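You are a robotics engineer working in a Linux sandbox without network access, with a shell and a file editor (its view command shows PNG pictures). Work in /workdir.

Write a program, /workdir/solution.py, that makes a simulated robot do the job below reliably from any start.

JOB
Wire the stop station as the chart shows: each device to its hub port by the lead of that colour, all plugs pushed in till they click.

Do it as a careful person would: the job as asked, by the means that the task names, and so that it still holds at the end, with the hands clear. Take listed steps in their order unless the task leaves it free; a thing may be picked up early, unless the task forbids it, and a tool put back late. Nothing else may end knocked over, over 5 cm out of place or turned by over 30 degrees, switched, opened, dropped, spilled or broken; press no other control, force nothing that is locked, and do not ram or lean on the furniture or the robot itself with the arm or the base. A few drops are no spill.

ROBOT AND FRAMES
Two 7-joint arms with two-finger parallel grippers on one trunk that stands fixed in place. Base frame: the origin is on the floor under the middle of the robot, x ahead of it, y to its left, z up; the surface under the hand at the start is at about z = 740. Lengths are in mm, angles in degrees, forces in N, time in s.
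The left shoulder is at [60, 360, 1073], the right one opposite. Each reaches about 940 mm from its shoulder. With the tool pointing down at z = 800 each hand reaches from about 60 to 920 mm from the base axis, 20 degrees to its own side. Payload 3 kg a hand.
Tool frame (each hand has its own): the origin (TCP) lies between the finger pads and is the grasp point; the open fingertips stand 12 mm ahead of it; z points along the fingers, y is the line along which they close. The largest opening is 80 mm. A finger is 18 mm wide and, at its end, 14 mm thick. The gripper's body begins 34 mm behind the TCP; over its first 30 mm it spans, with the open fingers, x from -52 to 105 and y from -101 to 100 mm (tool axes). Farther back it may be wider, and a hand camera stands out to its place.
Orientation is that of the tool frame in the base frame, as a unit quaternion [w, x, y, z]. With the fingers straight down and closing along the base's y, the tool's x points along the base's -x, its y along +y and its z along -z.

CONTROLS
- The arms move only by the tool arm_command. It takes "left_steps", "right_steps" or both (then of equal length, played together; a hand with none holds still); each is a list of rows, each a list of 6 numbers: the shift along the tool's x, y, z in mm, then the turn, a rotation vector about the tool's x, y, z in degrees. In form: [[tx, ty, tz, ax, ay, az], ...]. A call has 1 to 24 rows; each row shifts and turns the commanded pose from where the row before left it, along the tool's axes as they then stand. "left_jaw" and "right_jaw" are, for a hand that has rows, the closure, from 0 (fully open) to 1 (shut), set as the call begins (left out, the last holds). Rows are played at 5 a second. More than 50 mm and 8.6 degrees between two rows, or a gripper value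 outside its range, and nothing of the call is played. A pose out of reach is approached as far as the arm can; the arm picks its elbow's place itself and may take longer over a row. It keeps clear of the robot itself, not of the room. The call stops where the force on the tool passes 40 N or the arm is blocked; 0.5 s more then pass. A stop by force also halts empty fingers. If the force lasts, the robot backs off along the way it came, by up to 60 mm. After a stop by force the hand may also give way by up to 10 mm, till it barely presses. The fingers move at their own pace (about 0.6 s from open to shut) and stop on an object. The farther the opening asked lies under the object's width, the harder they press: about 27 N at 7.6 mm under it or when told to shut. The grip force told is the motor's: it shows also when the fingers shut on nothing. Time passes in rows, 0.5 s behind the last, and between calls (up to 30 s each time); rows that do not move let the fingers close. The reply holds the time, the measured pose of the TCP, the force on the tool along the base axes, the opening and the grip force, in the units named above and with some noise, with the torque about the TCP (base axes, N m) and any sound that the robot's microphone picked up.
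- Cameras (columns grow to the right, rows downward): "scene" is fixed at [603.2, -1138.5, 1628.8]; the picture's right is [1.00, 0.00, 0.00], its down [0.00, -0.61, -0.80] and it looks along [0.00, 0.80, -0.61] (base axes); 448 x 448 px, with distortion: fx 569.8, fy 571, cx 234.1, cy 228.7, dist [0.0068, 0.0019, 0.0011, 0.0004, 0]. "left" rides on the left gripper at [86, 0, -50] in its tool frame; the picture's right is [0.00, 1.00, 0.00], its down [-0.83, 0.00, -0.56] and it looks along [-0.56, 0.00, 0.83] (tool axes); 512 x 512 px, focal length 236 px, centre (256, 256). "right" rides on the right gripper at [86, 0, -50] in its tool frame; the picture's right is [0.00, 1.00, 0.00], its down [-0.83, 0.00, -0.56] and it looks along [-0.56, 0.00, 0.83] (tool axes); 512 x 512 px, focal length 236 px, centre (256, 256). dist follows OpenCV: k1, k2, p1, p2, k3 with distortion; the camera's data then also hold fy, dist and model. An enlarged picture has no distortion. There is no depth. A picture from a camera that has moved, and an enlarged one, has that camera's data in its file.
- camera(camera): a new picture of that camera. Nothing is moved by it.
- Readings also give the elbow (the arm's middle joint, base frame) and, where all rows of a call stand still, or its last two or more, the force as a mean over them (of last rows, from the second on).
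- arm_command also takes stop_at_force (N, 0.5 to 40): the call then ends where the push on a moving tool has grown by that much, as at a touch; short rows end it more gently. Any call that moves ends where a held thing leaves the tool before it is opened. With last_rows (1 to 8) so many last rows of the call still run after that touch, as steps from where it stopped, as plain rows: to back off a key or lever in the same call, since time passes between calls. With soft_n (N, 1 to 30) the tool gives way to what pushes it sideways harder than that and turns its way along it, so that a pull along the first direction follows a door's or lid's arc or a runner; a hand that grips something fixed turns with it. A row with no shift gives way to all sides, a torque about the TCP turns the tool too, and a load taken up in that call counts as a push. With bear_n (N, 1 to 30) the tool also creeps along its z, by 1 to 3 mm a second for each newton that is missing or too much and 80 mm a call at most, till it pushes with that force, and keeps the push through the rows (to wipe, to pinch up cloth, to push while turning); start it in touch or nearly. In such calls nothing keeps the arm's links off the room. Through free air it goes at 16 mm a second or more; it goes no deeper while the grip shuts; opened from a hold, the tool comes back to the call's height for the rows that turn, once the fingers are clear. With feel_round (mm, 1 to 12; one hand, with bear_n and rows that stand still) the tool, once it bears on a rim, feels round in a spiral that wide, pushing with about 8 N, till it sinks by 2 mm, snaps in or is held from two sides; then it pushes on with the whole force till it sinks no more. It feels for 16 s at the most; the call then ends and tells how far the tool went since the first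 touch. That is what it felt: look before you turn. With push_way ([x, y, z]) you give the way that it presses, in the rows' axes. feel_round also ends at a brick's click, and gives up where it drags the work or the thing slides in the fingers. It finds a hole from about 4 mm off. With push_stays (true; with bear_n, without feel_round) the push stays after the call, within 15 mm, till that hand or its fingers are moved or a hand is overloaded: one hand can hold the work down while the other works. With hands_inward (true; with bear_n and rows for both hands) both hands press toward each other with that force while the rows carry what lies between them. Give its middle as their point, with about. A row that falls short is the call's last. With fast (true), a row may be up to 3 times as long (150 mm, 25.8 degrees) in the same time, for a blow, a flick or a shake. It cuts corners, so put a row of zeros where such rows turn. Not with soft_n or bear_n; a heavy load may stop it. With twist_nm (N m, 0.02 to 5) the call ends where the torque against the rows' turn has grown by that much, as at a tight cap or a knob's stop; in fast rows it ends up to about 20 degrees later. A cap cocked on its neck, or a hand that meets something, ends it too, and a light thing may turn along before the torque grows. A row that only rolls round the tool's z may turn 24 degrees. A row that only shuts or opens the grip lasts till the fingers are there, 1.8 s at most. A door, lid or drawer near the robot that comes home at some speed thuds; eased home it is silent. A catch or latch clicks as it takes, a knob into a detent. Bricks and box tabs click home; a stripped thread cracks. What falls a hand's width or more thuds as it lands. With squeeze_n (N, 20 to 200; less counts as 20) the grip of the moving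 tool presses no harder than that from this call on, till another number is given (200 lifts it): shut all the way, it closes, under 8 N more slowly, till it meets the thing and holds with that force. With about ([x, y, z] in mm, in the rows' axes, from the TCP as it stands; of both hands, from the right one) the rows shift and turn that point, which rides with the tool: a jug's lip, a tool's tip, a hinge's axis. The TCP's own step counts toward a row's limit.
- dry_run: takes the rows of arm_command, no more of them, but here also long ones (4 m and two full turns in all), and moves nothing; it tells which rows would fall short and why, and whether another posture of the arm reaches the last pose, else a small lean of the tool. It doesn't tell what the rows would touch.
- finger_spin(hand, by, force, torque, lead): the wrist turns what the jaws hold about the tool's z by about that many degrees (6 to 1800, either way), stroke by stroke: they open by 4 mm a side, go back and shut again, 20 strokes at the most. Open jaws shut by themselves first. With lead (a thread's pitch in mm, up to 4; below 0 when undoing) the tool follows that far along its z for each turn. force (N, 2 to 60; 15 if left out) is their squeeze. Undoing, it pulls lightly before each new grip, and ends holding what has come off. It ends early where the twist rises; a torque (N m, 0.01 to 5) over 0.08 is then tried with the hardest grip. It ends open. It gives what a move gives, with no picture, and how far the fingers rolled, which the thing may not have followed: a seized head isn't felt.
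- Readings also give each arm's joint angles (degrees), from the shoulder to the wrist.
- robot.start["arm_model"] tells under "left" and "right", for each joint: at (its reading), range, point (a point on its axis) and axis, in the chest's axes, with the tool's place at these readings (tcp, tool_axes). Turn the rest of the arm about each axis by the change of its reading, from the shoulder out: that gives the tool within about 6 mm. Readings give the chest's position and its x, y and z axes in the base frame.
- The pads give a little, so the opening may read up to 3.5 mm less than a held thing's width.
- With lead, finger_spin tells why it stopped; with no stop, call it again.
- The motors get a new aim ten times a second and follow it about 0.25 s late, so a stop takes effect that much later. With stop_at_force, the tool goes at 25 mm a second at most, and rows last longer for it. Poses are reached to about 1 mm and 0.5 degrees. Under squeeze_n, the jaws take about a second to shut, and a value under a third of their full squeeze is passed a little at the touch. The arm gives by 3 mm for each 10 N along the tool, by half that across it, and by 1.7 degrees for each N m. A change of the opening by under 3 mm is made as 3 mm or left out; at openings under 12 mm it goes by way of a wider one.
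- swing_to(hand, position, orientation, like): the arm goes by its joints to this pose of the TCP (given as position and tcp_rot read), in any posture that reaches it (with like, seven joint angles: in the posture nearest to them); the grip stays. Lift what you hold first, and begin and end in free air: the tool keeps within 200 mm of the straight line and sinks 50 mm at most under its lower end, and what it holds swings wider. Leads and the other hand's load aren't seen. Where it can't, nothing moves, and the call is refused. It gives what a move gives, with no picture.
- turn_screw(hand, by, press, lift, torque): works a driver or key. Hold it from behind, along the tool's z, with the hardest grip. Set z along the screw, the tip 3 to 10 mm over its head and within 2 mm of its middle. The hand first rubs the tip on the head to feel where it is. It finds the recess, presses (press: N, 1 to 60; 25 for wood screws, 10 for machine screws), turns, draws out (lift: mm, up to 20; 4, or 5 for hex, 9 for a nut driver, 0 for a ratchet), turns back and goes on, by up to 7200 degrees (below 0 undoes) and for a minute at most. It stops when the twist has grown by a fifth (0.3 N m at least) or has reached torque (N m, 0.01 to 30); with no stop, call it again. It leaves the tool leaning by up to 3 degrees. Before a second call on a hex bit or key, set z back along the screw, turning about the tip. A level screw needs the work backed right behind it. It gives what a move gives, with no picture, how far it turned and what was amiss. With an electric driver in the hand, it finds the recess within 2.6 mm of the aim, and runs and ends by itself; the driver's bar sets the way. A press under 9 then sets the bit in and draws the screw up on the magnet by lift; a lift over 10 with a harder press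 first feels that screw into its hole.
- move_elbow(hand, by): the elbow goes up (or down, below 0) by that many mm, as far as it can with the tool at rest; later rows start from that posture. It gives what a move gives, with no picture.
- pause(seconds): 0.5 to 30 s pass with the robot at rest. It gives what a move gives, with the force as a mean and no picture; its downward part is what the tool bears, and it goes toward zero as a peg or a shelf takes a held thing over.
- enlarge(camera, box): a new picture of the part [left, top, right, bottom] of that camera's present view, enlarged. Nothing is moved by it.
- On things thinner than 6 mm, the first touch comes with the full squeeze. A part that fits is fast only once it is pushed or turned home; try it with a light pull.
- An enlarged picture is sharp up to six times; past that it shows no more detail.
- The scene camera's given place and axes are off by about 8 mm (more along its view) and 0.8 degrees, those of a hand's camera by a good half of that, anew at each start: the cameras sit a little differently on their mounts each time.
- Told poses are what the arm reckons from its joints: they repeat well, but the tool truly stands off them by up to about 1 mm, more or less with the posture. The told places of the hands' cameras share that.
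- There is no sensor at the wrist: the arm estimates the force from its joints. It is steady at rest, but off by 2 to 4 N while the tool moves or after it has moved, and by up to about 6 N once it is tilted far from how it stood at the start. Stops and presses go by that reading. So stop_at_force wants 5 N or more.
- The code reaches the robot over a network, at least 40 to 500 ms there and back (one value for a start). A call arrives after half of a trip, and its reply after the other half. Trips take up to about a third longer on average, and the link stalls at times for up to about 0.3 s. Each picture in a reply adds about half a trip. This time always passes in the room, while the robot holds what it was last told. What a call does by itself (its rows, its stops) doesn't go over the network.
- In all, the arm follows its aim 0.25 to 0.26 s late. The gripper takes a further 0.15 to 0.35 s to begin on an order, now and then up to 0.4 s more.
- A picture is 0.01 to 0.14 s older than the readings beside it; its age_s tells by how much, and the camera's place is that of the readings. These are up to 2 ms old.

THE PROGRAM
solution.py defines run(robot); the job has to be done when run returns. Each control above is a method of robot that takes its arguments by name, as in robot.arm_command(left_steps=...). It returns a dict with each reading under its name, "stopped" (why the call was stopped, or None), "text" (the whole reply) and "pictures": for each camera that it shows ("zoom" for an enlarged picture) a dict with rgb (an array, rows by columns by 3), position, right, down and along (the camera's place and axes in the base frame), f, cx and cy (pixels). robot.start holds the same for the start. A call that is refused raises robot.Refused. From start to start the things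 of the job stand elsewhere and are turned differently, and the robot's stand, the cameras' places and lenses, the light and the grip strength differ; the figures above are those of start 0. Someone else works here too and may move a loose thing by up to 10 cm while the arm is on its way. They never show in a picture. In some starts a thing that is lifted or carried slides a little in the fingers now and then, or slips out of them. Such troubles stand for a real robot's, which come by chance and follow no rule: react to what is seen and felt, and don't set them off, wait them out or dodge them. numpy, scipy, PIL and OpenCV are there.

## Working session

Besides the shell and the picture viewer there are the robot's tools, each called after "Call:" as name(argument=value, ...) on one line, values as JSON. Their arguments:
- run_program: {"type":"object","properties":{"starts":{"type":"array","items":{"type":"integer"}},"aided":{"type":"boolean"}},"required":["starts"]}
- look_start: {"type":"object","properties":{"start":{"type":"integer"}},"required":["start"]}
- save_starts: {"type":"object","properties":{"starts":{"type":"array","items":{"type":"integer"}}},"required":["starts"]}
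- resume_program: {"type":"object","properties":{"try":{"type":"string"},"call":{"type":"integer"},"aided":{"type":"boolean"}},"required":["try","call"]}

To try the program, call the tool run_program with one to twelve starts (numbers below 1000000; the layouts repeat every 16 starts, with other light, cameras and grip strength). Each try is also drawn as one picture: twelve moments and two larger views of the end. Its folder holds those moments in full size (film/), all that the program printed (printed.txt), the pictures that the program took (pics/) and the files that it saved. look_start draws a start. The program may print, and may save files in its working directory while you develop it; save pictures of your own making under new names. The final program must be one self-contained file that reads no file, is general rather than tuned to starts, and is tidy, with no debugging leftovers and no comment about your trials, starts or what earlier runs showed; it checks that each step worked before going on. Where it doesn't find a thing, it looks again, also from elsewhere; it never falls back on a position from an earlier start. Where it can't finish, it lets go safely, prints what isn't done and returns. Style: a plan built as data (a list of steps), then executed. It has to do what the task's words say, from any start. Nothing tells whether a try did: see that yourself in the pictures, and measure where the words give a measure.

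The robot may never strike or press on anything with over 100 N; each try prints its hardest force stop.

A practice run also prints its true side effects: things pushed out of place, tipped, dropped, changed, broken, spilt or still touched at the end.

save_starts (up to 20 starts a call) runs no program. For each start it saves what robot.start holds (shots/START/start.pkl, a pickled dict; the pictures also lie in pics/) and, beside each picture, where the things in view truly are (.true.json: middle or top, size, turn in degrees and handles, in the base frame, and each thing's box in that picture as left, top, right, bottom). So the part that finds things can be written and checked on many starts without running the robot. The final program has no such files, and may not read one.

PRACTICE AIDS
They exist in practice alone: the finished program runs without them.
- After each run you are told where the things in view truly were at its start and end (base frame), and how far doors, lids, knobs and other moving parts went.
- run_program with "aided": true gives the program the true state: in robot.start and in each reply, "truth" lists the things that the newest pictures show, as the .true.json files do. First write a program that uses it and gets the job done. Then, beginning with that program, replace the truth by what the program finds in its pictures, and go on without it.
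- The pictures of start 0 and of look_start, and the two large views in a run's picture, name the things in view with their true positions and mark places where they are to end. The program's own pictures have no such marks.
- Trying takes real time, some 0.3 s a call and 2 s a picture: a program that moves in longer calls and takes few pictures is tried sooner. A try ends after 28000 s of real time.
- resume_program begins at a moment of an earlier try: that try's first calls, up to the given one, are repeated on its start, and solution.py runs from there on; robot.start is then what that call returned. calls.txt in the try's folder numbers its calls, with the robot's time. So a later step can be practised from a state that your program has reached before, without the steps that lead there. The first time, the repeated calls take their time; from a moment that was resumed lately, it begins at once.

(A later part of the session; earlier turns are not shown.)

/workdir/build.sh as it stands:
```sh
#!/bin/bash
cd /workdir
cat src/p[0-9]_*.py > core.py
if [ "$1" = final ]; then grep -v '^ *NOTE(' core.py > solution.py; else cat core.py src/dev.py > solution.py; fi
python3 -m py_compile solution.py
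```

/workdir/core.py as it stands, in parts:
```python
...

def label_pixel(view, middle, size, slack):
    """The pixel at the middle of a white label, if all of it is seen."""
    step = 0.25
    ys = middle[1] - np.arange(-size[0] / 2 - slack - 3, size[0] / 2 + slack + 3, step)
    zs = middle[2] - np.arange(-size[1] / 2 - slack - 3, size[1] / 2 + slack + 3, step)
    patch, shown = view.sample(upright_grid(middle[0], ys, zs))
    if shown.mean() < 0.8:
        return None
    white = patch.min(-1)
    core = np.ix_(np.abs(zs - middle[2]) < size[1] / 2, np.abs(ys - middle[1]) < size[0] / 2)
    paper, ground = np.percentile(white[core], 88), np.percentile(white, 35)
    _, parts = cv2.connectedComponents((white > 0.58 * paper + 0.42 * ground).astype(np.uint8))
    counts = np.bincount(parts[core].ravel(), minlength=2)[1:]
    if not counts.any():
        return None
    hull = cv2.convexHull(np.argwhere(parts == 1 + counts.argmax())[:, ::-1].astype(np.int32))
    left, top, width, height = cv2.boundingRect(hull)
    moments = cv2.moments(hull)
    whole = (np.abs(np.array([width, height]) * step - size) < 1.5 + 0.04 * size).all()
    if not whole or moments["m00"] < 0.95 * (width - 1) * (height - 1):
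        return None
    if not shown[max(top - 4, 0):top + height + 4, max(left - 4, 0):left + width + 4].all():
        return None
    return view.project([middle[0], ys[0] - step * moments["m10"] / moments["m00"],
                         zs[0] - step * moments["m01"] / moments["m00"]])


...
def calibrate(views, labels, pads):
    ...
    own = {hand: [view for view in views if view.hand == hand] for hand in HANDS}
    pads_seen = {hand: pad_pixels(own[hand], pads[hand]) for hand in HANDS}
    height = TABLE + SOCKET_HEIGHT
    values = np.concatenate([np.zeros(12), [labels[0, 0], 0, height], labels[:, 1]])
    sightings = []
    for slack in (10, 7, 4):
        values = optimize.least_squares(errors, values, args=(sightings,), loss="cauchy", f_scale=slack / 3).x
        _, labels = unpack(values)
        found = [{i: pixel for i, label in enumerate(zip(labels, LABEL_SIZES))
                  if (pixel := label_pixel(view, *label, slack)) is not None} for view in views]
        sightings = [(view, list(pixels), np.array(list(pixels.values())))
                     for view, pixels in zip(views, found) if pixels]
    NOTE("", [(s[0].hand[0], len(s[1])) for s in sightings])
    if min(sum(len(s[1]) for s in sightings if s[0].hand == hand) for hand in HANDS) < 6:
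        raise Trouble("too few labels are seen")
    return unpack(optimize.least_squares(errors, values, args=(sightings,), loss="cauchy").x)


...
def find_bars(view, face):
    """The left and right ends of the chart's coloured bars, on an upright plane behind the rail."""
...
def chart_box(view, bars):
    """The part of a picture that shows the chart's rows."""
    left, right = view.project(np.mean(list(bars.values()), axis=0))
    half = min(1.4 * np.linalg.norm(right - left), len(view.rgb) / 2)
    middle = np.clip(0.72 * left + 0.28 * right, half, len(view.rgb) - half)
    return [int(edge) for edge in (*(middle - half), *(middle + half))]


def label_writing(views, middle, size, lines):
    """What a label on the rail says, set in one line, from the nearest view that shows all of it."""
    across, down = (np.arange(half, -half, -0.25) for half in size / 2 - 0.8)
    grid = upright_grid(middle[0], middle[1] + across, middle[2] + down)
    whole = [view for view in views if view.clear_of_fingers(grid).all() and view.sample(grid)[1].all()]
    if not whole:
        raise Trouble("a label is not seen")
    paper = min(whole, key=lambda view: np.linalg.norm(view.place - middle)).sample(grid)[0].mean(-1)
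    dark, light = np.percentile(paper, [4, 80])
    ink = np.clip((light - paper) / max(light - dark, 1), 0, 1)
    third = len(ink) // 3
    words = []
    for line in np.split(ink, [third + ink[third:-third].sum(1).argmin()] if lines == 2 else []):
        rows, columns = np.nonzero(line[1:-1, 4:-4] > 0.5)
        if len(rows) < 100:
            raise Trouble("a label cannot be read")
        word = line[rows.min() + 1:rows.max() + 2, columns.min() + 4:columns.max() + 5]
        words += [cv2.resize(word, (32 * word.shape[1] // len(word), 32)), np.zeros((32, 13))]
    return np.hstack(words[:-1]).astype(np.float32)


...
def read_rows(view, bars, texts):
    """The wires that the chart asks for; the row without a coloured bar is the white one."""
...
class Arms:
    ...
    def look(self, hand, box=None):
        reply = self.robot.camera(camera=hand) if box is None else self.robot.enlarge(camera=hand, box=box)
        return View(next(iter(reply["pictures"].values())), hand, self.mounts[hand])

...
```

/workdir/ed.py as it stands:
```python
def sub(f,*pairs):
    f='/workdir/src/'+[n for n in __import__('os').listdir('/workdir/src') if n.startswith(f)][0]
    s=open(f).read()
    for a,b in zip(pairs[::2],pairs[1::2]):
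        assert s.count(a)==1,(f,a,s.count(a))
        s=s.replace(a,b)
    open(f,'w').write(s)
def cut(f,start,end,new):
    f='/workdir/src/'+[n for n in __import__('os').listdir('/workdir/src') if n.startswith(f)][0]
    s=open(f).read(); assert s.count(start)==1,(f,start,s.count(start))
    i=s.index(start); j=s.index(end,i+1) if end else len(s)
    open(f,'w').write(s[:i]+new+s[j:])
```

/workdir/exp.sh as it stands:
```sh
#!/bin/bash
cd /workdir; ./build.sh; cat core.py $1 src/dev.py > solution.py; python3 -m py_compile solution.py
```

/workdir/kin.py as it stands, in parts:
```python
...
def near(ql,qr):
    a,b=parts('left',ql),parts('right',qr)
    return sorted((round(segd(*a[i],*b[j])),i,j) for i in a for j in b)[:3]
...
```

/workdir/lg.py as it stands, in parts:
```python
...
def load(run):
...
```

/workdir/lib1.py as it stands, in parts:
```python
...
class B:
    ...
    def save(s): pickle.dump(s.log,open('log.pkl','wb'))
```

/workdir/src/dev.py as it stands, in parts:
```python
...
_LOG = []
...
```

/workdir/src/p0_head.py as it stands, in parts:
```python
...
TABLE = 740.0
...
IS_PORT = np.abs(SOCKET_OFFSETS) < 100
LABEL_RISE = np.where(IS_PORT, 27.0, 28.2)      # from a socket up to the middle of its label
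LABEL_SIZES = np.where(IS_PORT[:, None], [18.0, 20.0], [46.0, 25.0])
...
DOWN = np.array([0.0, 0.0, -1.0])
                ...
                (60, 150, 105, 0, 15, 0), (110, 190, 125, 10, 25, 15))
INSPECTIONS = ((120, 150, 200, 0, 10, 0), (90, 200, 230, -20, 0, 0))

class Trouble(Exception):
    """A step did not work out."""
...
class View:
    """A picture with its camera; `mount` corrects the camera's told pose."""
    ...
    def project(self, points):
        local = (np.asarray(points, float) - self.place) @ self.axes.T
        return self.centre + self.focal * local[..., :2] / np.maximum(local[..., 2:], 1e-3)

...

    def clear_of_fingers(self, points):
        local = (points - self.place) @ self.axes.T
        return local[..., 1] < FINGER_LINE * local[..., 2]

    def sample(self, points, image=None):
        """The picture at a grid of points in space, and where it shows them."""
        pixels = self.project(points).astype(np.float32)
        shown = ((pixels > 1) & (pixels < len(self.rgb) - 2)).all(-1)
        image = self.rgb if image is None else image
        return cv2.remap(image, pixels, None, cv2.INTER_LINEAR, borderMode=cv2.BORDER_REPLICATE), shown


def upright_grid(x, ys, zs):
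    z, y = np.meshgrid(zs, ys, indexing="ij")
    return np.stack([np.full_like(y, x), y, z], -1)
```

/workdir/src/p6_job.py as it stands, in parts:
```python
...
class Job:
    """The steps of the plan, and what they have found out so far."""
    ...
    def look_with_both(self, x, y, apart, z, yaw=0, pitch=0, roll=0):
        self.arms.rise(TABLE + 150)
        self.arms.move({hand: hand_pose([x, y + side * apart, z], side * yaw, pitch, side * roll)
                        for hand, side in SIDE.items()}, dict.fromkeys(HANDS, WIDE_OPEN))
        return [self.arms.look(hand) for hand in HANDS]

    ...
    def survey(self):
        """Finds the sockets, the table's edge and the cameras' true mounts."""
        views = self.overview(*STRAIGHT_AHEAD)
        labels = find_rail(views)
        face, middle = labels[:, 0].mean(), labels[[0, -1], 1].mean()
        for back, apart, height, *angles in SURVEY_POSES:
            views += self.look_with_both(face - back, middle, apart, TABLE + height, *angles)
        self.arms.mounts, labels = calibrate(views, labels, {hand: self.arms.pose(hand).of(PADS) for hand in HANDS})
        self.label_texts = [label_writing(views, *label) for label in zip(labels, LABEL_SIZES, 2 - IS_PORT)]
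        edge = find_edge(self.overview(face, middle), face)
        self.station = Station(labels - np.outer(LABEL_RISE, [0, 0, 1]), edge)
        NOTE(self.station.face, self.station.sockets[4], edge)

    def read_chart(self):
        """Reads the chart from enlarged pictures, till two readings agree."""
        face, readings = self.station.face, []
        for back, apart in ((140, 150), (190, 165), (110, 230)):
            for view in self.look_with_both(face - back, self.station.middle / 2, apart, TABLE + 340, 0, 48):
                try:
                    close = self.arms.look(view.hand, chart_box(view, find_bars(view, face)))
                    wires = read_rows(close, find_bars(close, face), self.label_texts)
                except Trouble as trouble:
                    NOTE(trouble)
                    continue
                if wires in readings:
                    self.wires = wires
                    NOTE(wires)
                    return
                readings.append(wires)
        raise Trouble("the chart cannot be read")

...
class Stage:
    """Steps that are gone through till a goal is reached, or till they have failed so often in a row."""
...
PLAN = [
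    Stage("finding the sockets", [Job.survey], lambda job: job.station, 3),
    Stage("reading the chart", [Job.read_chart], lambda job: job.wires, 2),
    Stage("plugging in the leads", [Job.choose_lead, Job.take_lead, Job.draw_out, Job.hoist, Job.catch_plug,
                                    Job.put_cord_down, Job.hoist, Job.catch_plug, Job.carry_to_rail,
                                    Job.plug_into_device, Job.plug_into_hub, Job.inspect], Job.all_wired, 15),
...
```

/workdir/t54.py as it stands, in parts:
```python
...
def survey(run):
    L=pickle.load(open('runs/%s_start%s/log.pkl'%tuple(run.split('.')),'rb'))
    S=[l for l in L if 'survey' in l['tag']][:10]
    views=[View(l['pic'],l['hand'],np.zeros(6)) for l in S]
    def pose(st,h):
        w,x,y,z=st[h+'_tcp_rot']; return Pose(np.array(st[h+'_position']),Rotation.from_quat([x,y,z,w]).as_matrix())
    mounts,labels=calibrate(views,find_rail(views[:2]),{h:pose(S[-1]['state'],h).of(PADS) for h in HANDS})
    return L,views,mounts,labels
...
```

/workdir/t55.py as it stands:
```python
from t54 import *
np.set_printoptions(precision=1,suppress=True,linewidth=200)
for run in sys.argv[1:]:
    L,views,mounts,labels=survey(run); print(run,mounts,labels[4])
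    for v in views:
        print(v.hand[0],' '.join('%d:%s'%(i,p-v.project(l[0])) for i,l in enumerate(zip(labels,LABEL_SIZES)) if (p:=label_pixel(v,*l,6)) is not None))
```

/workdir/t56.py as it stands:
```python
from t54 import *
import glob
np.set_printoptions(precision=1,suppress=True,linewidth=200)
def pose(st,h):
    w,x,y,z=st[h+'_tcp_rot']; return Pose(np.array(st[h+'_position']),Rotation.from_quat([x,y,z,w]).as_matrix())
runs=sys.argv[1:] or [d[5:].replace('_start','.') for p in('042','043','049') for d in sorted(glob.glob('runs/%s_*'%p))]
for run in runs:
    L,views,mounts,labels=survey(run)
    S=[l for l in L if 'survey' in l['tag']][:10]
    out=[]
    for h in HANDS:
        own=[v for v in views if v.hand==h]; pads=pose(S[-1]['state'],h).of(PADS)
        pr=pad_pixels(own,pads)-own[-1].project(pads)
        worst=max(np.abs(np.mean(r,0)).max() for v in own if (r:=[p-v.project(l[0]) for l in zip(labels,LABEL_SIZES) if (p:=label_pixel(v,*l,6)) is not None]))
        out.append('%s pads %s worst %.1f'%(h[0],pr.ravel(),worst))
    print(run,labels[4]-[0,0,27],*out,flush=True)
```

```bash
cd /workdir && cat > e_tmp.py <<'E'
from ed import *
sub('p1','''def label_pixel(view, middle, size, slack):
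    """The pixel at the middle of a white label, if all of it is seen."""''','''def label_middle(view, middle, size, slack):
    """Where in its plane a picture shows the middle of a white label, if it shows all of it."""''',
'''    return view.project([middle[0], ys[0] - step * moments["m10"] / moments["m00"],
                         zs[0] - step * moments["m01"] / moments["m00"]])''','''    return [middle[0], ys[0], zs[0]] - step * np.array([0, moments["m10"], moments["m01"]]) / moments["m00"]''',
'''        found = [{i: pixel for i, label in enumerate(zip(labels, LABEL_SIZES))
                  if (pixel := label_pixel(view, *label, slack)) is not None} for view in views]''','''        found = [{i: view.project(middle) for i, label in enumerate(zip(labels, LABEL_SIZES))
                  if (middle := label_middle(view, *label, slack)) is not None} for view in views]''')
sub('p0','''    def clear_of_fingers(self, points):''','''    def box_around(self, pixel, half):
        """A square part of the picture, as near to this pixel as it fits."""
        half = min(half, len(self.rgb) / 2)
        middle = np.clip(pixel, half, len(self.rgb) - half)
        return [int(edge) for edge in (*(middle - half), *(middle + half))]

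    def clear_of_fingers(self, points):''',
'''INSPECTIONS = (''','''LABEL_POSES = ((150, 170, 170, 0, 30, 0), (185, 150, 210, 0, 35, 0), (130, 190, 150, -5, 25, 0))
INSPECTIONS = (''')
cut('p2','    half = min(1.4 * np.linalg.norm(right - left)','    dark, light = np.percentile','''    return view.box_around(0.72 * left + 0.28 * right, 1.4 * np.linalg.norm(right - left))


def label_writing(view, near, size, lines):
    """What a label on the rail says, set in one line."""
    middle = label_middle(view, near, size, 6)
    if middle is None:
        raise Trouble("a label is not seen")
    across, down = (np.arange(half, -half, -0.25) for half in size / 2 - 0.8)
    paper = view.sample(upright_grid(middle[0], middle[1] + across, middle[2] + down))[0].mean(-1)
''')
sub('p6','''        self.label_texts = [label_writing(views, *label) for label in zip(labels, LABEL_SIZES, 2 - IS_PORT)]
''','',
'''    def read_chart(self):''','''    def read_labels(self):
        """Takes down what each label on the rail says, from an enlarged picture by the nearer camera."""
        station, self.label_texts = self.station, []
        back, apart, height, *angles = LABEL_POSES[self.failures % len(LABEL_POSES)]
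        views = self.look_with_both(station.face - back, station.middle, apart, TABLE + height, *angles)
        for socket, rise, size, lines in zip(station.sockets, LABEL_RISE, LABEL_SIZES, 2 - IS_PORT):
            middle = socket - rise * DOWN
            view = min(views, key=lambda view: np.linalg.norm(view.place - middle))
            close = self.arms.look(view.hand, view.box_around(view.project(middle), 50))
            self.label_texts.append(label_writing(close, middle, size, lines))

    def read_chart(self):''',
'''[Job.read_chart], lambda job: job.wires, 2)''','''[Job.read_labels, Job.read_chart], lambda job: job.wires, 3)''')
E
python3 e_tmp.py && sed -i 's/label_pixel(v,\*l,6)/label_middle(v,*l,6)/' t55.py t56.py && cat > e41.py <<'E'


def _all_poses(job):
    for k in range(3):
        job.failures = k
        try:
            job.read_labels()
            _pk.dump(job.label_texts, open("texts%d.pkl" % k, "wb"))
            if k == 0:
                job.read_chart()
                print(job.wires)
        except Trouble as t:
            print("pose", k, t)
    job.wires = job.wires or [1]


PLAN[1:] = [Stage("x", [_all_poses], lambda job: job.wires, 1)]
E
./exp.sh e41.py && echo ok; cat runs/03[78]_*/trace.txt runs/04[239]_*/trace.txt | grep HOLD | awk '{printf "%d\n",$NF}' | sort -n | uniq -c | tr '\n' ';'
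```

```text
ok
      1 64;     22 65;     19 66;     42 67;     56 68;     65 69;    109 70;    126 71;    114 72;    123 73;     45 74;     17 75;      4 76;
```

Call:
run_program(starts=[313,377,326,346,322,366], aided=true)

```text
start 313: the program ran to its end; ended at 39 s after 66 calls; force stops 0; side effects: none; picture: runs/050_start313/film.png
truly, at the start (base frame, mm): yellow lead middle [622.0, -119.0, 743.0]; yellow plug middle [729.0, -62.0, 747.0], turned -74.0 degrees; yellow plug middle [743.0, -112.0, 747.0], turned -74.0 degrees; green lead middle [474.0, 316.0, 743.0]; green plug middle [578.0, 378.0, 747.0], turned -72.0 degrees; green plug middle [594.0, 328.0, 747.0], turned -72.0 degrees; red lead middle [628.0, -366.0, 743.0]; red plug middle [715.0, -282.0, 747.0], turned -58.0 degrees; red plug middle [742.0, -326.0, 747.0], turned -58.0 degrees; blue lead middle [545.0, 102.0, 743.0]; blue plug middle [654.0, 153.0, 747.0], turned -78.0 degrees; blue plug middle [665.0, 103.0, 747.0], turned -78.0 degrees; white lead middle [552.0, 210.0, 743.0]; white plug middle [668.0, 243.0, 747.0], turned -86.0 degrees; white plug middle [671.0, 192.0, 747.0], turned -86.0 degrees
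truly, at the end (base frame, mm): yellow lead middle [622.0, -119.0, 743.0]; yellow plug middle [729.0, -62.0, 747.0], turned -74.0 degrees; yellow plug middle [743.0, -112.0, 747.0], turned -74.0 degrees; green lead middle [474.0, 316.0, 743.0]; green plug middle [578.0, 378.0, 747.0], turned -72.0 degrees; green plug middle [594.0, 328.0, 747.0], turned -72.0 degrees; red lead middle [628.0, -366.0, 743.0]; red plug middle [715.0, -282.0, 747.0], turned -58.0 degrees; red plug middle [742.0, -326.0, 747.0], turned -58.0 degrees; blue lead middle [545.0, 102.0, 743.0]; blue plug middle [654.0, 153.0, 747.0], turned -78.0 degrees; blue plug middle [665.0, 103.0, 747.0], turned -78.0 degrees; white lead middle [552.0, 210.0, 743.0]; white plug middle [668.0, 243.0, 747.0], turned -86.0 degrees; white plug middle [671.0, 192.0, 747.0], turned -86.0 degrees; wiring chart middle [1080.0, 114.0, 873.0], turned -109.0 degrees
[Wire(colour='yellow', device=0, port=3, seats={}), Wire(colour='green', device=1, port=5, seats={}), Wire(colour='red', device=7, port=2, seats={}), Wire(colour='blue', device=8, port=4, seats={}), Wire(colour='white', device=9, port=6, seats={})]
All leads are plugged in as the chart shows.

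start 377: the program ran to its end; ended at 63 s after 66 calls; force stops 0; side effects: none; picture: runs/050_start377/film.png
truly, at the start (base frame, mm): yellow lead middle [622.0, -119.0, 743.0]; yellow plug middle [729.0, -62.0, 747.0], turned -74.0 degrees; yellow plug middle [743.0, -112.0, 747.0], turned -74.0 degrees; green lead middle [474.0, 316.0, 743.0]; green plug middle [578.0, 378.0, 747.0], turned -72.0 degrees; green plug middle [594.0, 328.0, 747.0], turned -72.0 degrees; red lead middle [629.0, -366.0, 743.0]; red plug middle [715.0, -282.0, 747.0], turned -58.0 degrees; red plug middle [742.0, -326.0, 747.0], turned -58.0 degrees; blue lead middle [545.0, 102.0, 743.0]; blue plug middle [654.0, 154.0, 747.0], turned -78.0 degrees; blue plug middle [665.0, 103.0, 747.0], turned -78.0 degrees; white lead middle [552.0, 210.0, 743.0]; white plug middle [667.0, 244.0, 747.0], turned -86.0 degrees; white plug middle [671.0, 192.0, 747.0], turned -86.0 degrees
truly, at the end (base frame, mm): yellow lead middle [622.0, -119.0, 743.0]; yellow plug middle [729.0, -62.0, 747.0], turned -74.0 degrees; yellow plug middle [743.0, -112.0, 747.0], turned -74.0 degrees; green lead middle [474.0, 316.0, 743.0]; green plug middle [578.0, 378.0, 747.0], turned -72.0 degrees; green plug middle [594.0, 328.0, 747.0], turned -72.0 degrees; red lead middle [629.0, -366.0, 743.0]; red plug middle [715.0, -282.0, 747.0], turned -58.0 degrees; red plug middle [742.0, -326.0, 747.0], turned -58.0 degrees; blue lead middle [545.0, 102.0, 743.0]; blue plug middle [654.0, 154.0, 747.0], turned -78.0 degrees; blue plug middle [665.0, 103.0, 747.0], turned -78.0 degrees; white lead middle [552.0, 210.0, 743.0]; white plug middle [667.0, 244.0, 747.0], turned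 -86.0 degrees; white plug middle [671.0, 192.0, 747.0], turned -86.0 degrees; wiring chart middle [1080.0, 114.0, 873.0], turned -109.0 degrees
[Wire(colour='yellow', device=0, port=3, seats={}), Wire(colour='green', device=1, port=5, seats={}), Wire(colour='red', device=7, port=2, seats={}), Wire(colour='blue', device=8, port=4, seats={}), Wire(colour='white', device=9, port=6, seats={})]
All leads are plugged in as the chart shows.

start 326: the program ran to its end; ended at 32 s after 35 calls; force stops 0; side effects: none; picture: runs/050_start326/film.png
truly, at the start (base frame, mm): yellow lead middle [487.0, -214.0, 743.0]; yellow plug middle [605.0, -190.0, 747.0], turned -91.0 degrees; yellow plug middle [604.0, -242.0, 747.0], turned -91.0 degrees; green lead middle [620.0, 398.0, 743.0]; green plug middle [740.0, 379.0, 747.0], turned -111.0 degrees; green plug middle [721.0, 331.0, 747.0], turned -111.0 degrees; red lead middle [596.0, -331.0, 743.0]; red plug middle [714.0, -305.0, 747.0], turned -90.0 degrees; red plug middle [714.0, -357.0, 747.0], turned -90.0 degrees; blue lead middle [601.0, 19.0, 743.0]; blue plug middle [721.0, 16.0, 747.0], turned -104.0 degrees; blue plug middle [709.0, -34.0, 747.0], turned -104.0 degrees; white lead middle [560.0, 181.0, 743.0]; white plug middle [679.0, 166.0, 747.0], turned -110.0 degrees; white plug middle [662.0, 117.0, 747.0], turned -110.0 degrees
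truly, at the end (base frame, mm): yellow lead middle [487.0, -214.0, 743.0]; yellow plug middle [605.0, -190.0, 747.0], turned -91.0 degrees; yellow plug middle [604.0, -242.0, 747.0], turned -91.0 degrees; green lead middle [620.0, 398.0, 743.0]; green plug middle [740.0, 379.0, 747.0], turned -111.0 degrees; green plug middle [721.0, 331.0, 747.0], turned -111.0 degrees; red lead middle [596.0, -331.0, 743.0]; red plug middle [714.0, -305.0, 747.0], turned -90.0 degrees; red plug middle [714.0, -357.0, 747.0], turned -90.0 degrees; blue lead middle [601.0, 19.0, 743.0]; blue plug middle [721.0, 16.0, 747.0], turned -104.0 degrees; blue plug middle [709.0, -34.0, 747.0], turned -104.0 degrees; white lead middle [560.0, 181.0, 743.0]; white plug middle [679.0, 166.0, 747.0], turned -110.0 degrees; white plug middle [662.0, 117.0, 747.0], turned -110.0 degrees; wiring chart middle [1016.0, -31.0, 873.0], turned -73.0 degrees
pose 0 a label is not seen
pose 1 a label is not seen
pose 2 a label is not seen
All leads are plugged in as the chart shows.

start 346: the program ran to its end; ended at 31 s after 35 calls; force stops 0; side effects: none; picture: runs/050_start346/film.png
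truly, at the start (base frame, mm): yellow lead middle [417.0, -81.0, 743.0]; yellow plug middle [536.0, -101.0, 747.0], turned -112.0 degrees; yellow plug middle [516.0, -149.0, 747.0], turned -112.0 degrees; green lead middle [571.0, 263.0, 743.0]; green plug middle [653.0, 352.0, 747.0], turned -55.0 degrees; green plug middle [683.0, 309.0, 747.0], turned -55.0 degrees; red lead middle [626.0, -446.0, 743.0]; red plug middle [734.0, -393.0, 747.0], turned -76.0 degrees; red plug middle [746.0, -443.0, 747.0], turned -76.0 degrees; blue lead middle [567.0, 44.0, 743.0]; blue plug middle [673.0, 89.0, 747.0], turned -70.0 degrees; blue plug middle [691.0, 40.0, 747.0], turned -70.0 degrees; white lead middle [406.0, 102.0, 742.0]; white plug middle [526.0, 94.0, 747.0], turned -106.0 degrees; white plug middle [512.0, 44.0, 747.0], turned -106.0 degrees
truly, at the end (base frame, mm): yellow lead middle [417.0, -81.0, 743.0]; yellow plug middle [536.0, -101.0, 747.0], turned -112.0 degrees; yellow plug middle [516.0, -149.0, 747.0], turned -112.0 degrees; green lead middle [571.0, 263.0, 743.0]; green plug middle [683.0, 309.0, 747.0], turned -55.0 degrees; red lead middle [626.0, -446.0, 743.0]; red plug middle [734.0, -393.0, 747.0], turned -76.0 degrees; red plug middle [746.0, -443.0, 747.0], turned -76.0 degrees; blue lead middle [567.0, 44.0, 743.0]; blue plug middle [673.0, 89.0, 747.0], turned -70.0 degrees; blue plug middle [691.0, 40.0, 747.0], turned -70.0 degrees; white plug middle [526.0, 94.0, 747.0], turned -106.0 degrees; white plug middle [512.0, 44.0, 747.0], turned -106.0 degrees
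pose 0 a label is not seen
pose 1 a label is not seen
pose 2 a label is not seen
All leads are plugged in as the chart shows.

start 322: the program ran to its end; ended at 32 s after 37 calls; force stops 0; side effects: none; picture: runs/050_start322/film.png
truly, at the start (base frame, mm): yellow lead middle [516.0, 15.0, 747.0]; yellow plug middle [640.0, 13.0, 748.0], turned -103.0 degrees; yellow plug middle [620.0, -42.0, 750.0], turned -104.0 degrees; green lead middle [472.0, 472.0, 743.0]; green plug middle [593.0, 475.0, 747.0], turned -101.0 degrees; green plug middle [583.0, 424.0, 747.0], turned -101.0 degrees; red lead middle [609.0, -75.0, 743.0]; red plug middle [723.0, -115.0, 747.0], turned -125.0 degrees; red plug middle [693.0, -158.0, 747.0], turned -125.0 degrees; blue lead middle [542.0, 40.0, 743.0]; blue plug middle [625.0, 127.0, 747.0], turned -59.0 degrees; blue plug middle [655.0, 84.0, 747.0], turned -55.0 degrees; white lead middle [610.0, 318.0, 743.0]; white plug middle [696.0, 403.0, 747.0], turned -58.0 degrees; white plug middle [724.0, 358.0, 747.0], turned -58.0 degrees
truly, at the end (base frame, mm): yellow lead middle [516.0, 15.0, 747.0]; yellow plug middle [640.0, 13.0, 748.0], turned -103.0 degrees; yellow plug middle [620.0, -42.0, 750.0], turned -104.0 degrees; green lead middle [472.0, 472.0, 743.0]; green plug middle [593.0, 475.0, 747.0], turned -101.0 degrees; green plug middle [583.0, 424.0, 747.0], turned -101.0 degrees; red lead middle [609.0, -75.0, 743.0]; red plug middle [723.0, -115.0, 747.0], turned -125.0 degrees; red plug middle [693.0, -158.0, 747.0], turned -125.0 degrees; blue lead middle [542.0, 40.0, 743.0]; blue plug middle [625.0, 127.0, 747.0], turned -59.0 degrees; blue plug middle [655.0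, 84.0, 747.0], turned -55.0 degrees; white lead middle [610.0, 318.0, 743.0]; white plug middle [696.0, 403.0, 747.0], turned -58.0 degrees; white plug middle [724.0, 358.0, 747.0], turned -58.0 degrees; wiring chart middle [1039.0, 198.0, 873.0], turned -108.0 degrees
pose 0 a label is not seen
pose 1 a label is not seen
pose 2 a label is not seen
All leads are plugged in as the chart shows.

start 366: the program ran to its end; ended at 42 s after 66 calls; force stops 0; side effects: none; picture: runs/050_start366/film.png
truly, at the start (base frame, mm): yellow lead middle [504.0, -206.0, 743.0]; yellow plug middle [616.0, -161.0, 747.0], turned -81.0 degrees; yellow plug middle [625.0, -213.0, 747.0], turned -81.0 degrees; green lead middle [474.0, 165.0, 743.0]; green plug middle [583.0, 217.0, 747.0], turned -77.0 degrees; green plug middle [595.0, 166.0, 747.0], turned -77.0 degrees; red lead middle [661.0, -498.0, 743.0]; red plug middle [762.0, -431.0, 747.0], turned -69.0 degrees; red plug middle [780.0, -480.0, 747.0], turned -69.0 degrees; blue lead middle [562.0, 8.0, 743.0]; blue plug middle [683.0, 7.0, 747.0], turned -103.0 degrees; blue plug middle [671.0, -43.0, 747.0], turned -103.0 degrees; white lead middle [560.0, 125.0, 743.0]; white plug middle [674.0, 172.0, 747.0], turned -89.0 degrees; white plug middle [675.0, 120.0, 747.0], turned -89.0 degrees
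truly, at the end (base frame, mm): yellow lead middle [504.0, -206.0, 743.0]; yellow plug middle [616.0, -161.0, 747.0], turned -81.0 degrees; yellow plug middle [625.0, -213.0, 747.0], turned -81.0 degrees; green lead middle [474.0, 165.0, 743.0]; green plug middle [595.0, 166.0, 747.0], turned -77.0 degrees; red lead middle [661.0, -498.0, 743.0]; red plug middle [762.0, -431.0, 747.0], turned -69.0 degrees; red plug middle [780.0, -480.0, 747.0], turned -69.0 degrees; blue lead middle [562.0, 8.0, 743.0]; blue plug middle [683.0, 7.0, 747.0], turned -103.0 degrees; blue plug middle [671.0, -43.0, 747.0], turned -103.0 degrees; white lead middle [560.0, 125.0, 743.0]; white plug middle [674.0, 172.0, 747.0], turned -89.0 degrees; white plug middle [675.0, 120.0, 747.0], turned -89.0 degrees; wiring chart middle [1056.0, -201.0, 873.0], turned -85.0 degrees
[Wire(colour='yellow', device=0, port=3, seats={}), Wire(colour='green', device=1, port=5, seats={}), Wire(colour='red', device=7, port=2, seats={}), Wire(colour='blue', device=8, port=4, seats={}), Wire(colour='white', device=9, port=6, seats={})]
All leads are plugged in as the chart shows.
```

```bash
cd /workdir && python3 - <<'E'
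import pickle,numpy as np,cv2
from PIL import Image
rows=[]
for s in (326,346,322,313):
    L=pickle.load(open(f'runs/050_start{s}/log.pkl','rb'))
    Z=[l for l in L if l['box'] and l['box'][2]-l['box'][0]<110][:10]
    row=np.zeros((160,1600,3),np.uint8)
    for k,l in enumerate(Z): row[:,160*k:160*k+160]=cv2.resize(l['pic']['rgb'][::-1,::-1],(160,160),interpolation=cv2.INTER_AREA)
    rows.append(row)
Image.fromarray(np.vstack(rows)).save('v/l.png')
E
```

```text
(no output)
```

View /workdir/v/l.png

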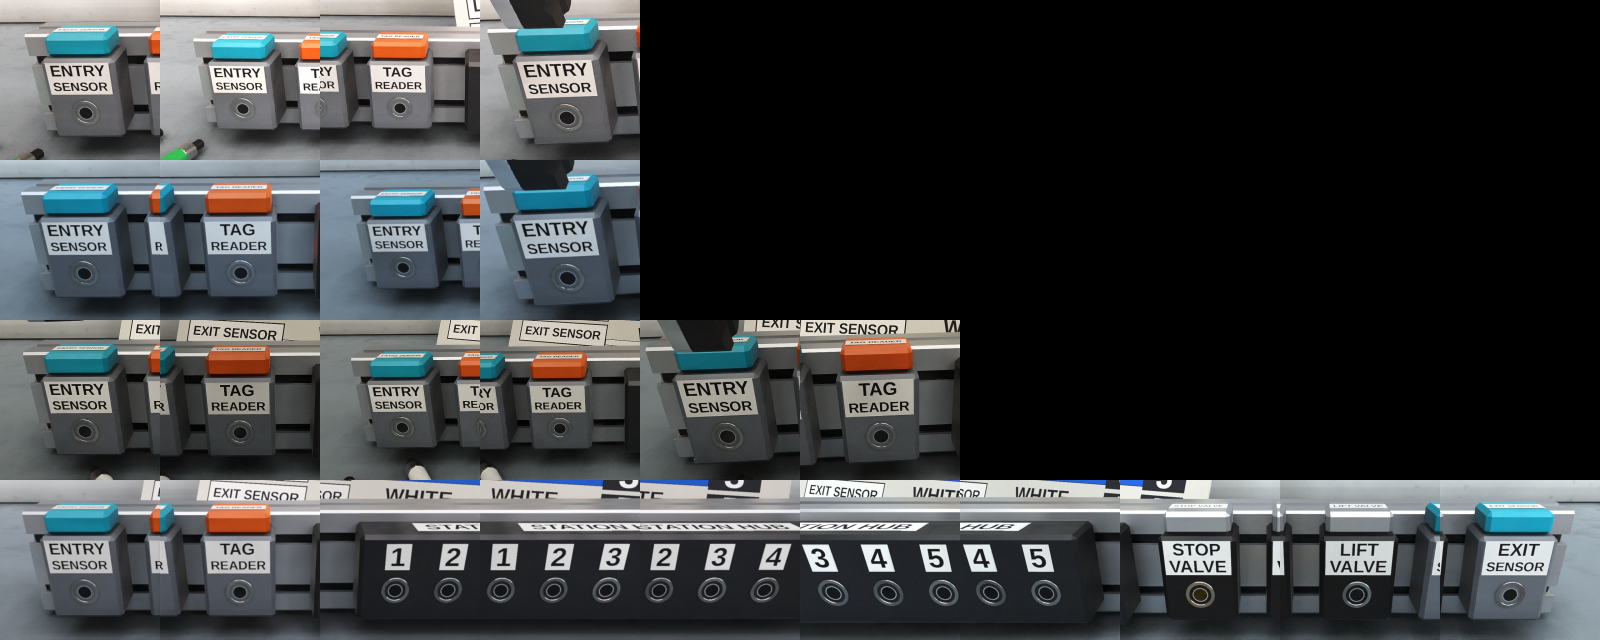

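```bash
cd /workdir && cat > e_tmp.py <<'E'
from ed import *
cut('p2','''    middle = label_middle(view, near, size, 6)''','    dark, light = np.percentile','''    step, rim = 0.25, 4
    across, down = (np.arange(half, -half, -step) for half in size / 2 + 6)
    patch = view.sample(upright_grid(near[0], near[1] + across, near[2] + down))[0].mean(-1)
    width, height = (size / step).astype(int) - 2 * rim
    border = np.pad(np.pad(np.zeros((height, width), np.float32), rim, constant_values=1), rim, constant_values=-1)
    left, top = np.add(cv2.minMaxLoc(cv2.matchTemplate(np.log(patch + 20), border, cv2.TM_CCOEFF))[3], 2 * rim)
    paper = patch[top - 1:top + height + 1, left - 1:left + width + 1]
''')
E
python3 e_tmp.py && ./build.sh && cat > t57.py <<'E'
from t54 import *
import glob
rows=[]
for d in sorted(glob.glob('runs/%s_*'%sys.argv[1])):
    L,views,mounts,labels=survey(d[5:].replace('_start','.'))
    Z=[l for l in L if l['box'] and l['box'][2]-l['box'][0]<110]
    row=np.zeros((36*3,1900),np.uint8); x=0;r=0;last=-1
    for l in Z:
        v=View(l['pic'],l['hand'],mounts[l['hand']]); i=np.linalg.norm(v.project(labels)-256,axis=1).argmin()
        if i<=last: r+=1;x=0
        last=i
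        t=label_writing(v,labels[i],LABEL_SIZES[i],2-IS_PORT[i]); row[36*r:36*r+32,x:x+t.shape[1]]=255*t; x+=t.shape[1]+20
    rows.append(row)
Image.fromarray(np.vstack(rows)).save('v/l.png')
E
python3 t57.py 050
```

```text
(no output)
```

View /workdir/v/l.png

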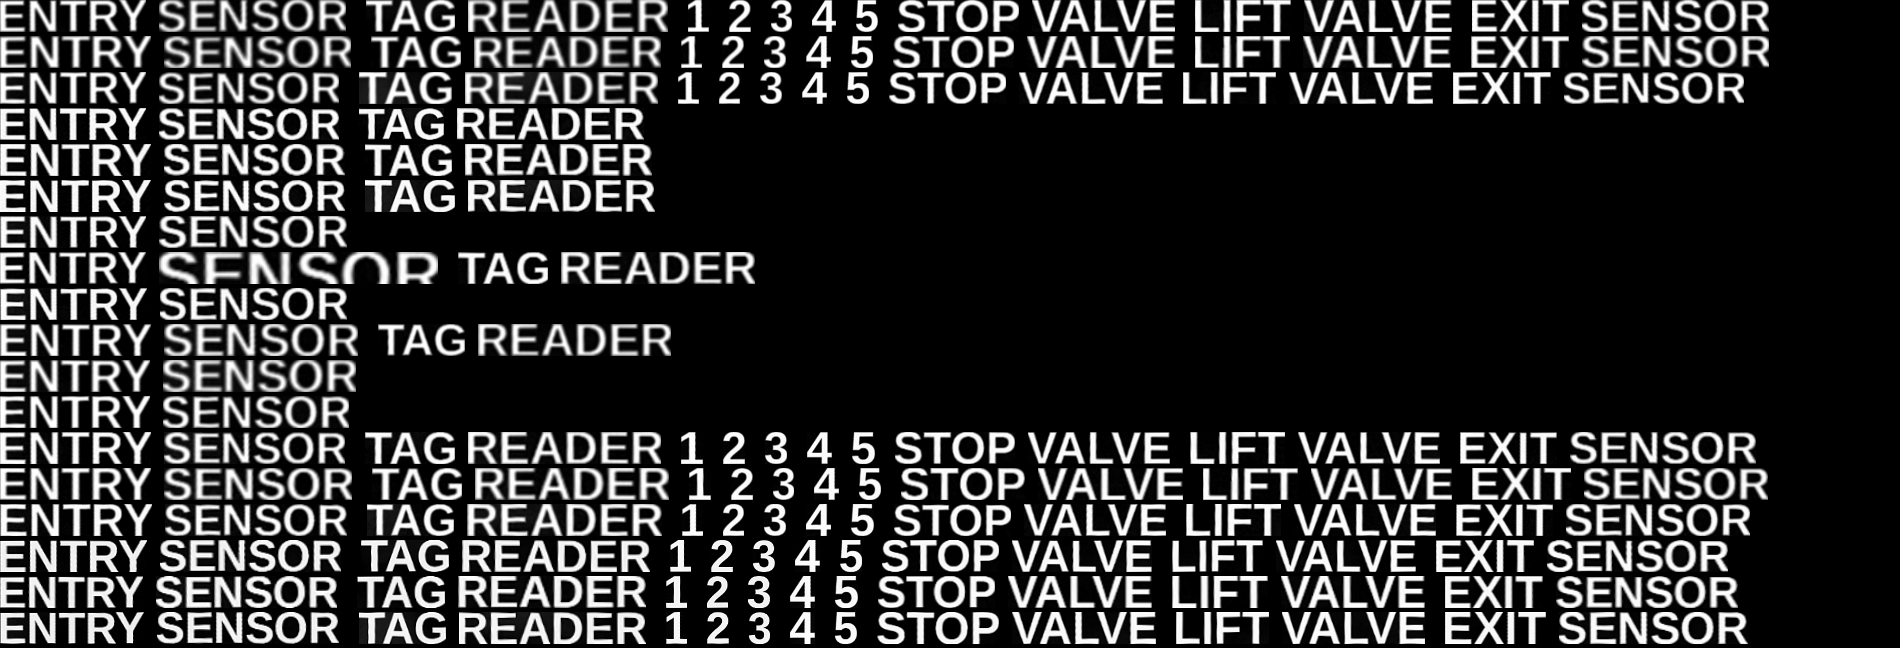

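```bash
cd /workdir && cat > e_tmp.py <<'E'
from ed import *
sub('p2','size / 2 + 6)','size / 2 + 5)',
'''    left, top = np.add(cv2.minMaxLoc(cv2.matchTemplate(np.log(patch + 20), border, cv2.TM_CCOEFF))[3], 2 * rim)
''','''    blank = np.log(ndimage.grey_closing(patch, 11) + 20)
    left, top = np.add(cv2.minMaxLoc(cv2.matchTemplate(blank, border, cv2.TM_CCOEFF))[3], 2 * rim)
''','''    """What a label on the rail says, set in one line."""''','''    """What the label whose border is found about there says, set in one line."""''')
E
python3 e_tmp.py && ./build.sh && python3 t57.py 050 && python3 - <<'E'
from PIL import Image
im=Image.open('/workdir/v/l.png'); im.resize((im.width//2,im.height//2)).save('/workdir/v/l.png')
E
grep -h -A8 "read_chart\|_all_poses" runs/050_start313/trace.txt | grep '#' | head -3; grep '^  # \[' runs/050_start313/trace.txt runs/050_start377/trace.txt | cut -d'#' -f2 | cut -c1-100
sed -i 's/print(job.wires)/print([(w.colour[0], w.device, w.port) for w in job.wires])/' e41.py; ./exp.sh e41.py
```

```text
  # _all_poses
 [(198, 0), (201, 1), (158, 2), (214, 3), (68, 4)]
 [76. 70. 87. 90. 84.] [49. 41. 52. 53. 35.]
 [92. 94. 94. 93. 92.] [63. 71. 65. 68. 61.]
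 [(224, 0), (184, 1), (165, 2), (216, 3), (56, 4)]
 [83. 71. 90. 94. 89.] [55. 44. 56. 54. 35.]
 [95. 95. 96. 95. 94.] [64. 71. 67. 68. 61.]
 [Wire(colour='yellow', device=0, port=3, seats={}), Wire(colour='green', device=1, port=5, seats={}
 [(186, 0), (152, 1), (126, 2), (161, 3), (40, 4)]
 [87. 83. 94. 96. 92.] [62. 44. 57. 46. 39.]
 [96. 97. 96. 96. 96.] [66. 76. 66. 65. 63.]
 [(175, 0), (162, 1), (145, 2), (176, 3), (39, 4)]
 [89. 84. 93. 95. 93.] [61. 46. 58. 47. 41.]
 [96. 97. 96. 96. 97.] [67. 75. 66. 65. 62.]
 [Wire(colour='yellow', device=0, port=3, seats={}), Wire(colour='green', device=1, port=5, seats={}
```

View /workdir/v/l.png

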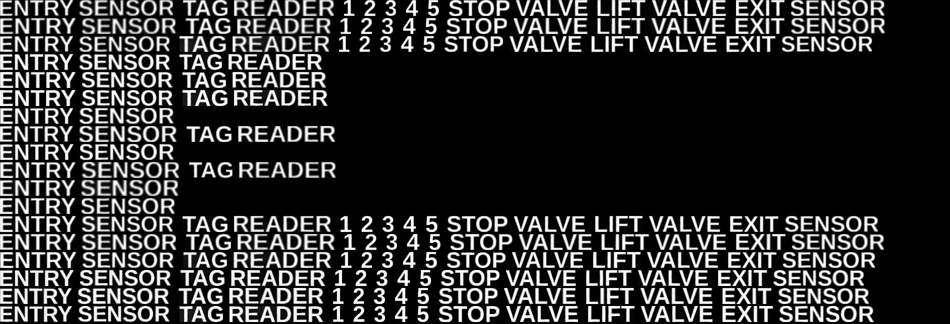

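```bash
cd /workdir && cp old/src_049/p1_rail.py src/p1_rail.py && cat > e41.py <<'E'


def _all_poses(job):
    out = []
    for k in range(3):
        job.failures = k
        try:
            job.read_labels()
            if k == 0:
                job.read_chart()
                out.append("".join("%s%d%d " % (w.colour[0], w.device, w.port) for w in job.wires))
                cv = [View(l["pic"], l["hand"], job.arms.mounts[l["hand"]]) for l in _LOG[-2:]]
            else:
                out.append([read_rows(v, find_bars(v, job.station.face), job.label_texts) == job.wires for v in cv])
        except Trouble as t:
            out.append("pose %d %s" % (k, t))
    print("PERCEPTION ONLY", *out)
    job.wires = job.wires or [1]


PLAN[1:] = [Stage("x", [_all_poses], lambda job: job.wires, 1)]
E
./exp.sh e41.py && echo ok
```

```text
ok
```

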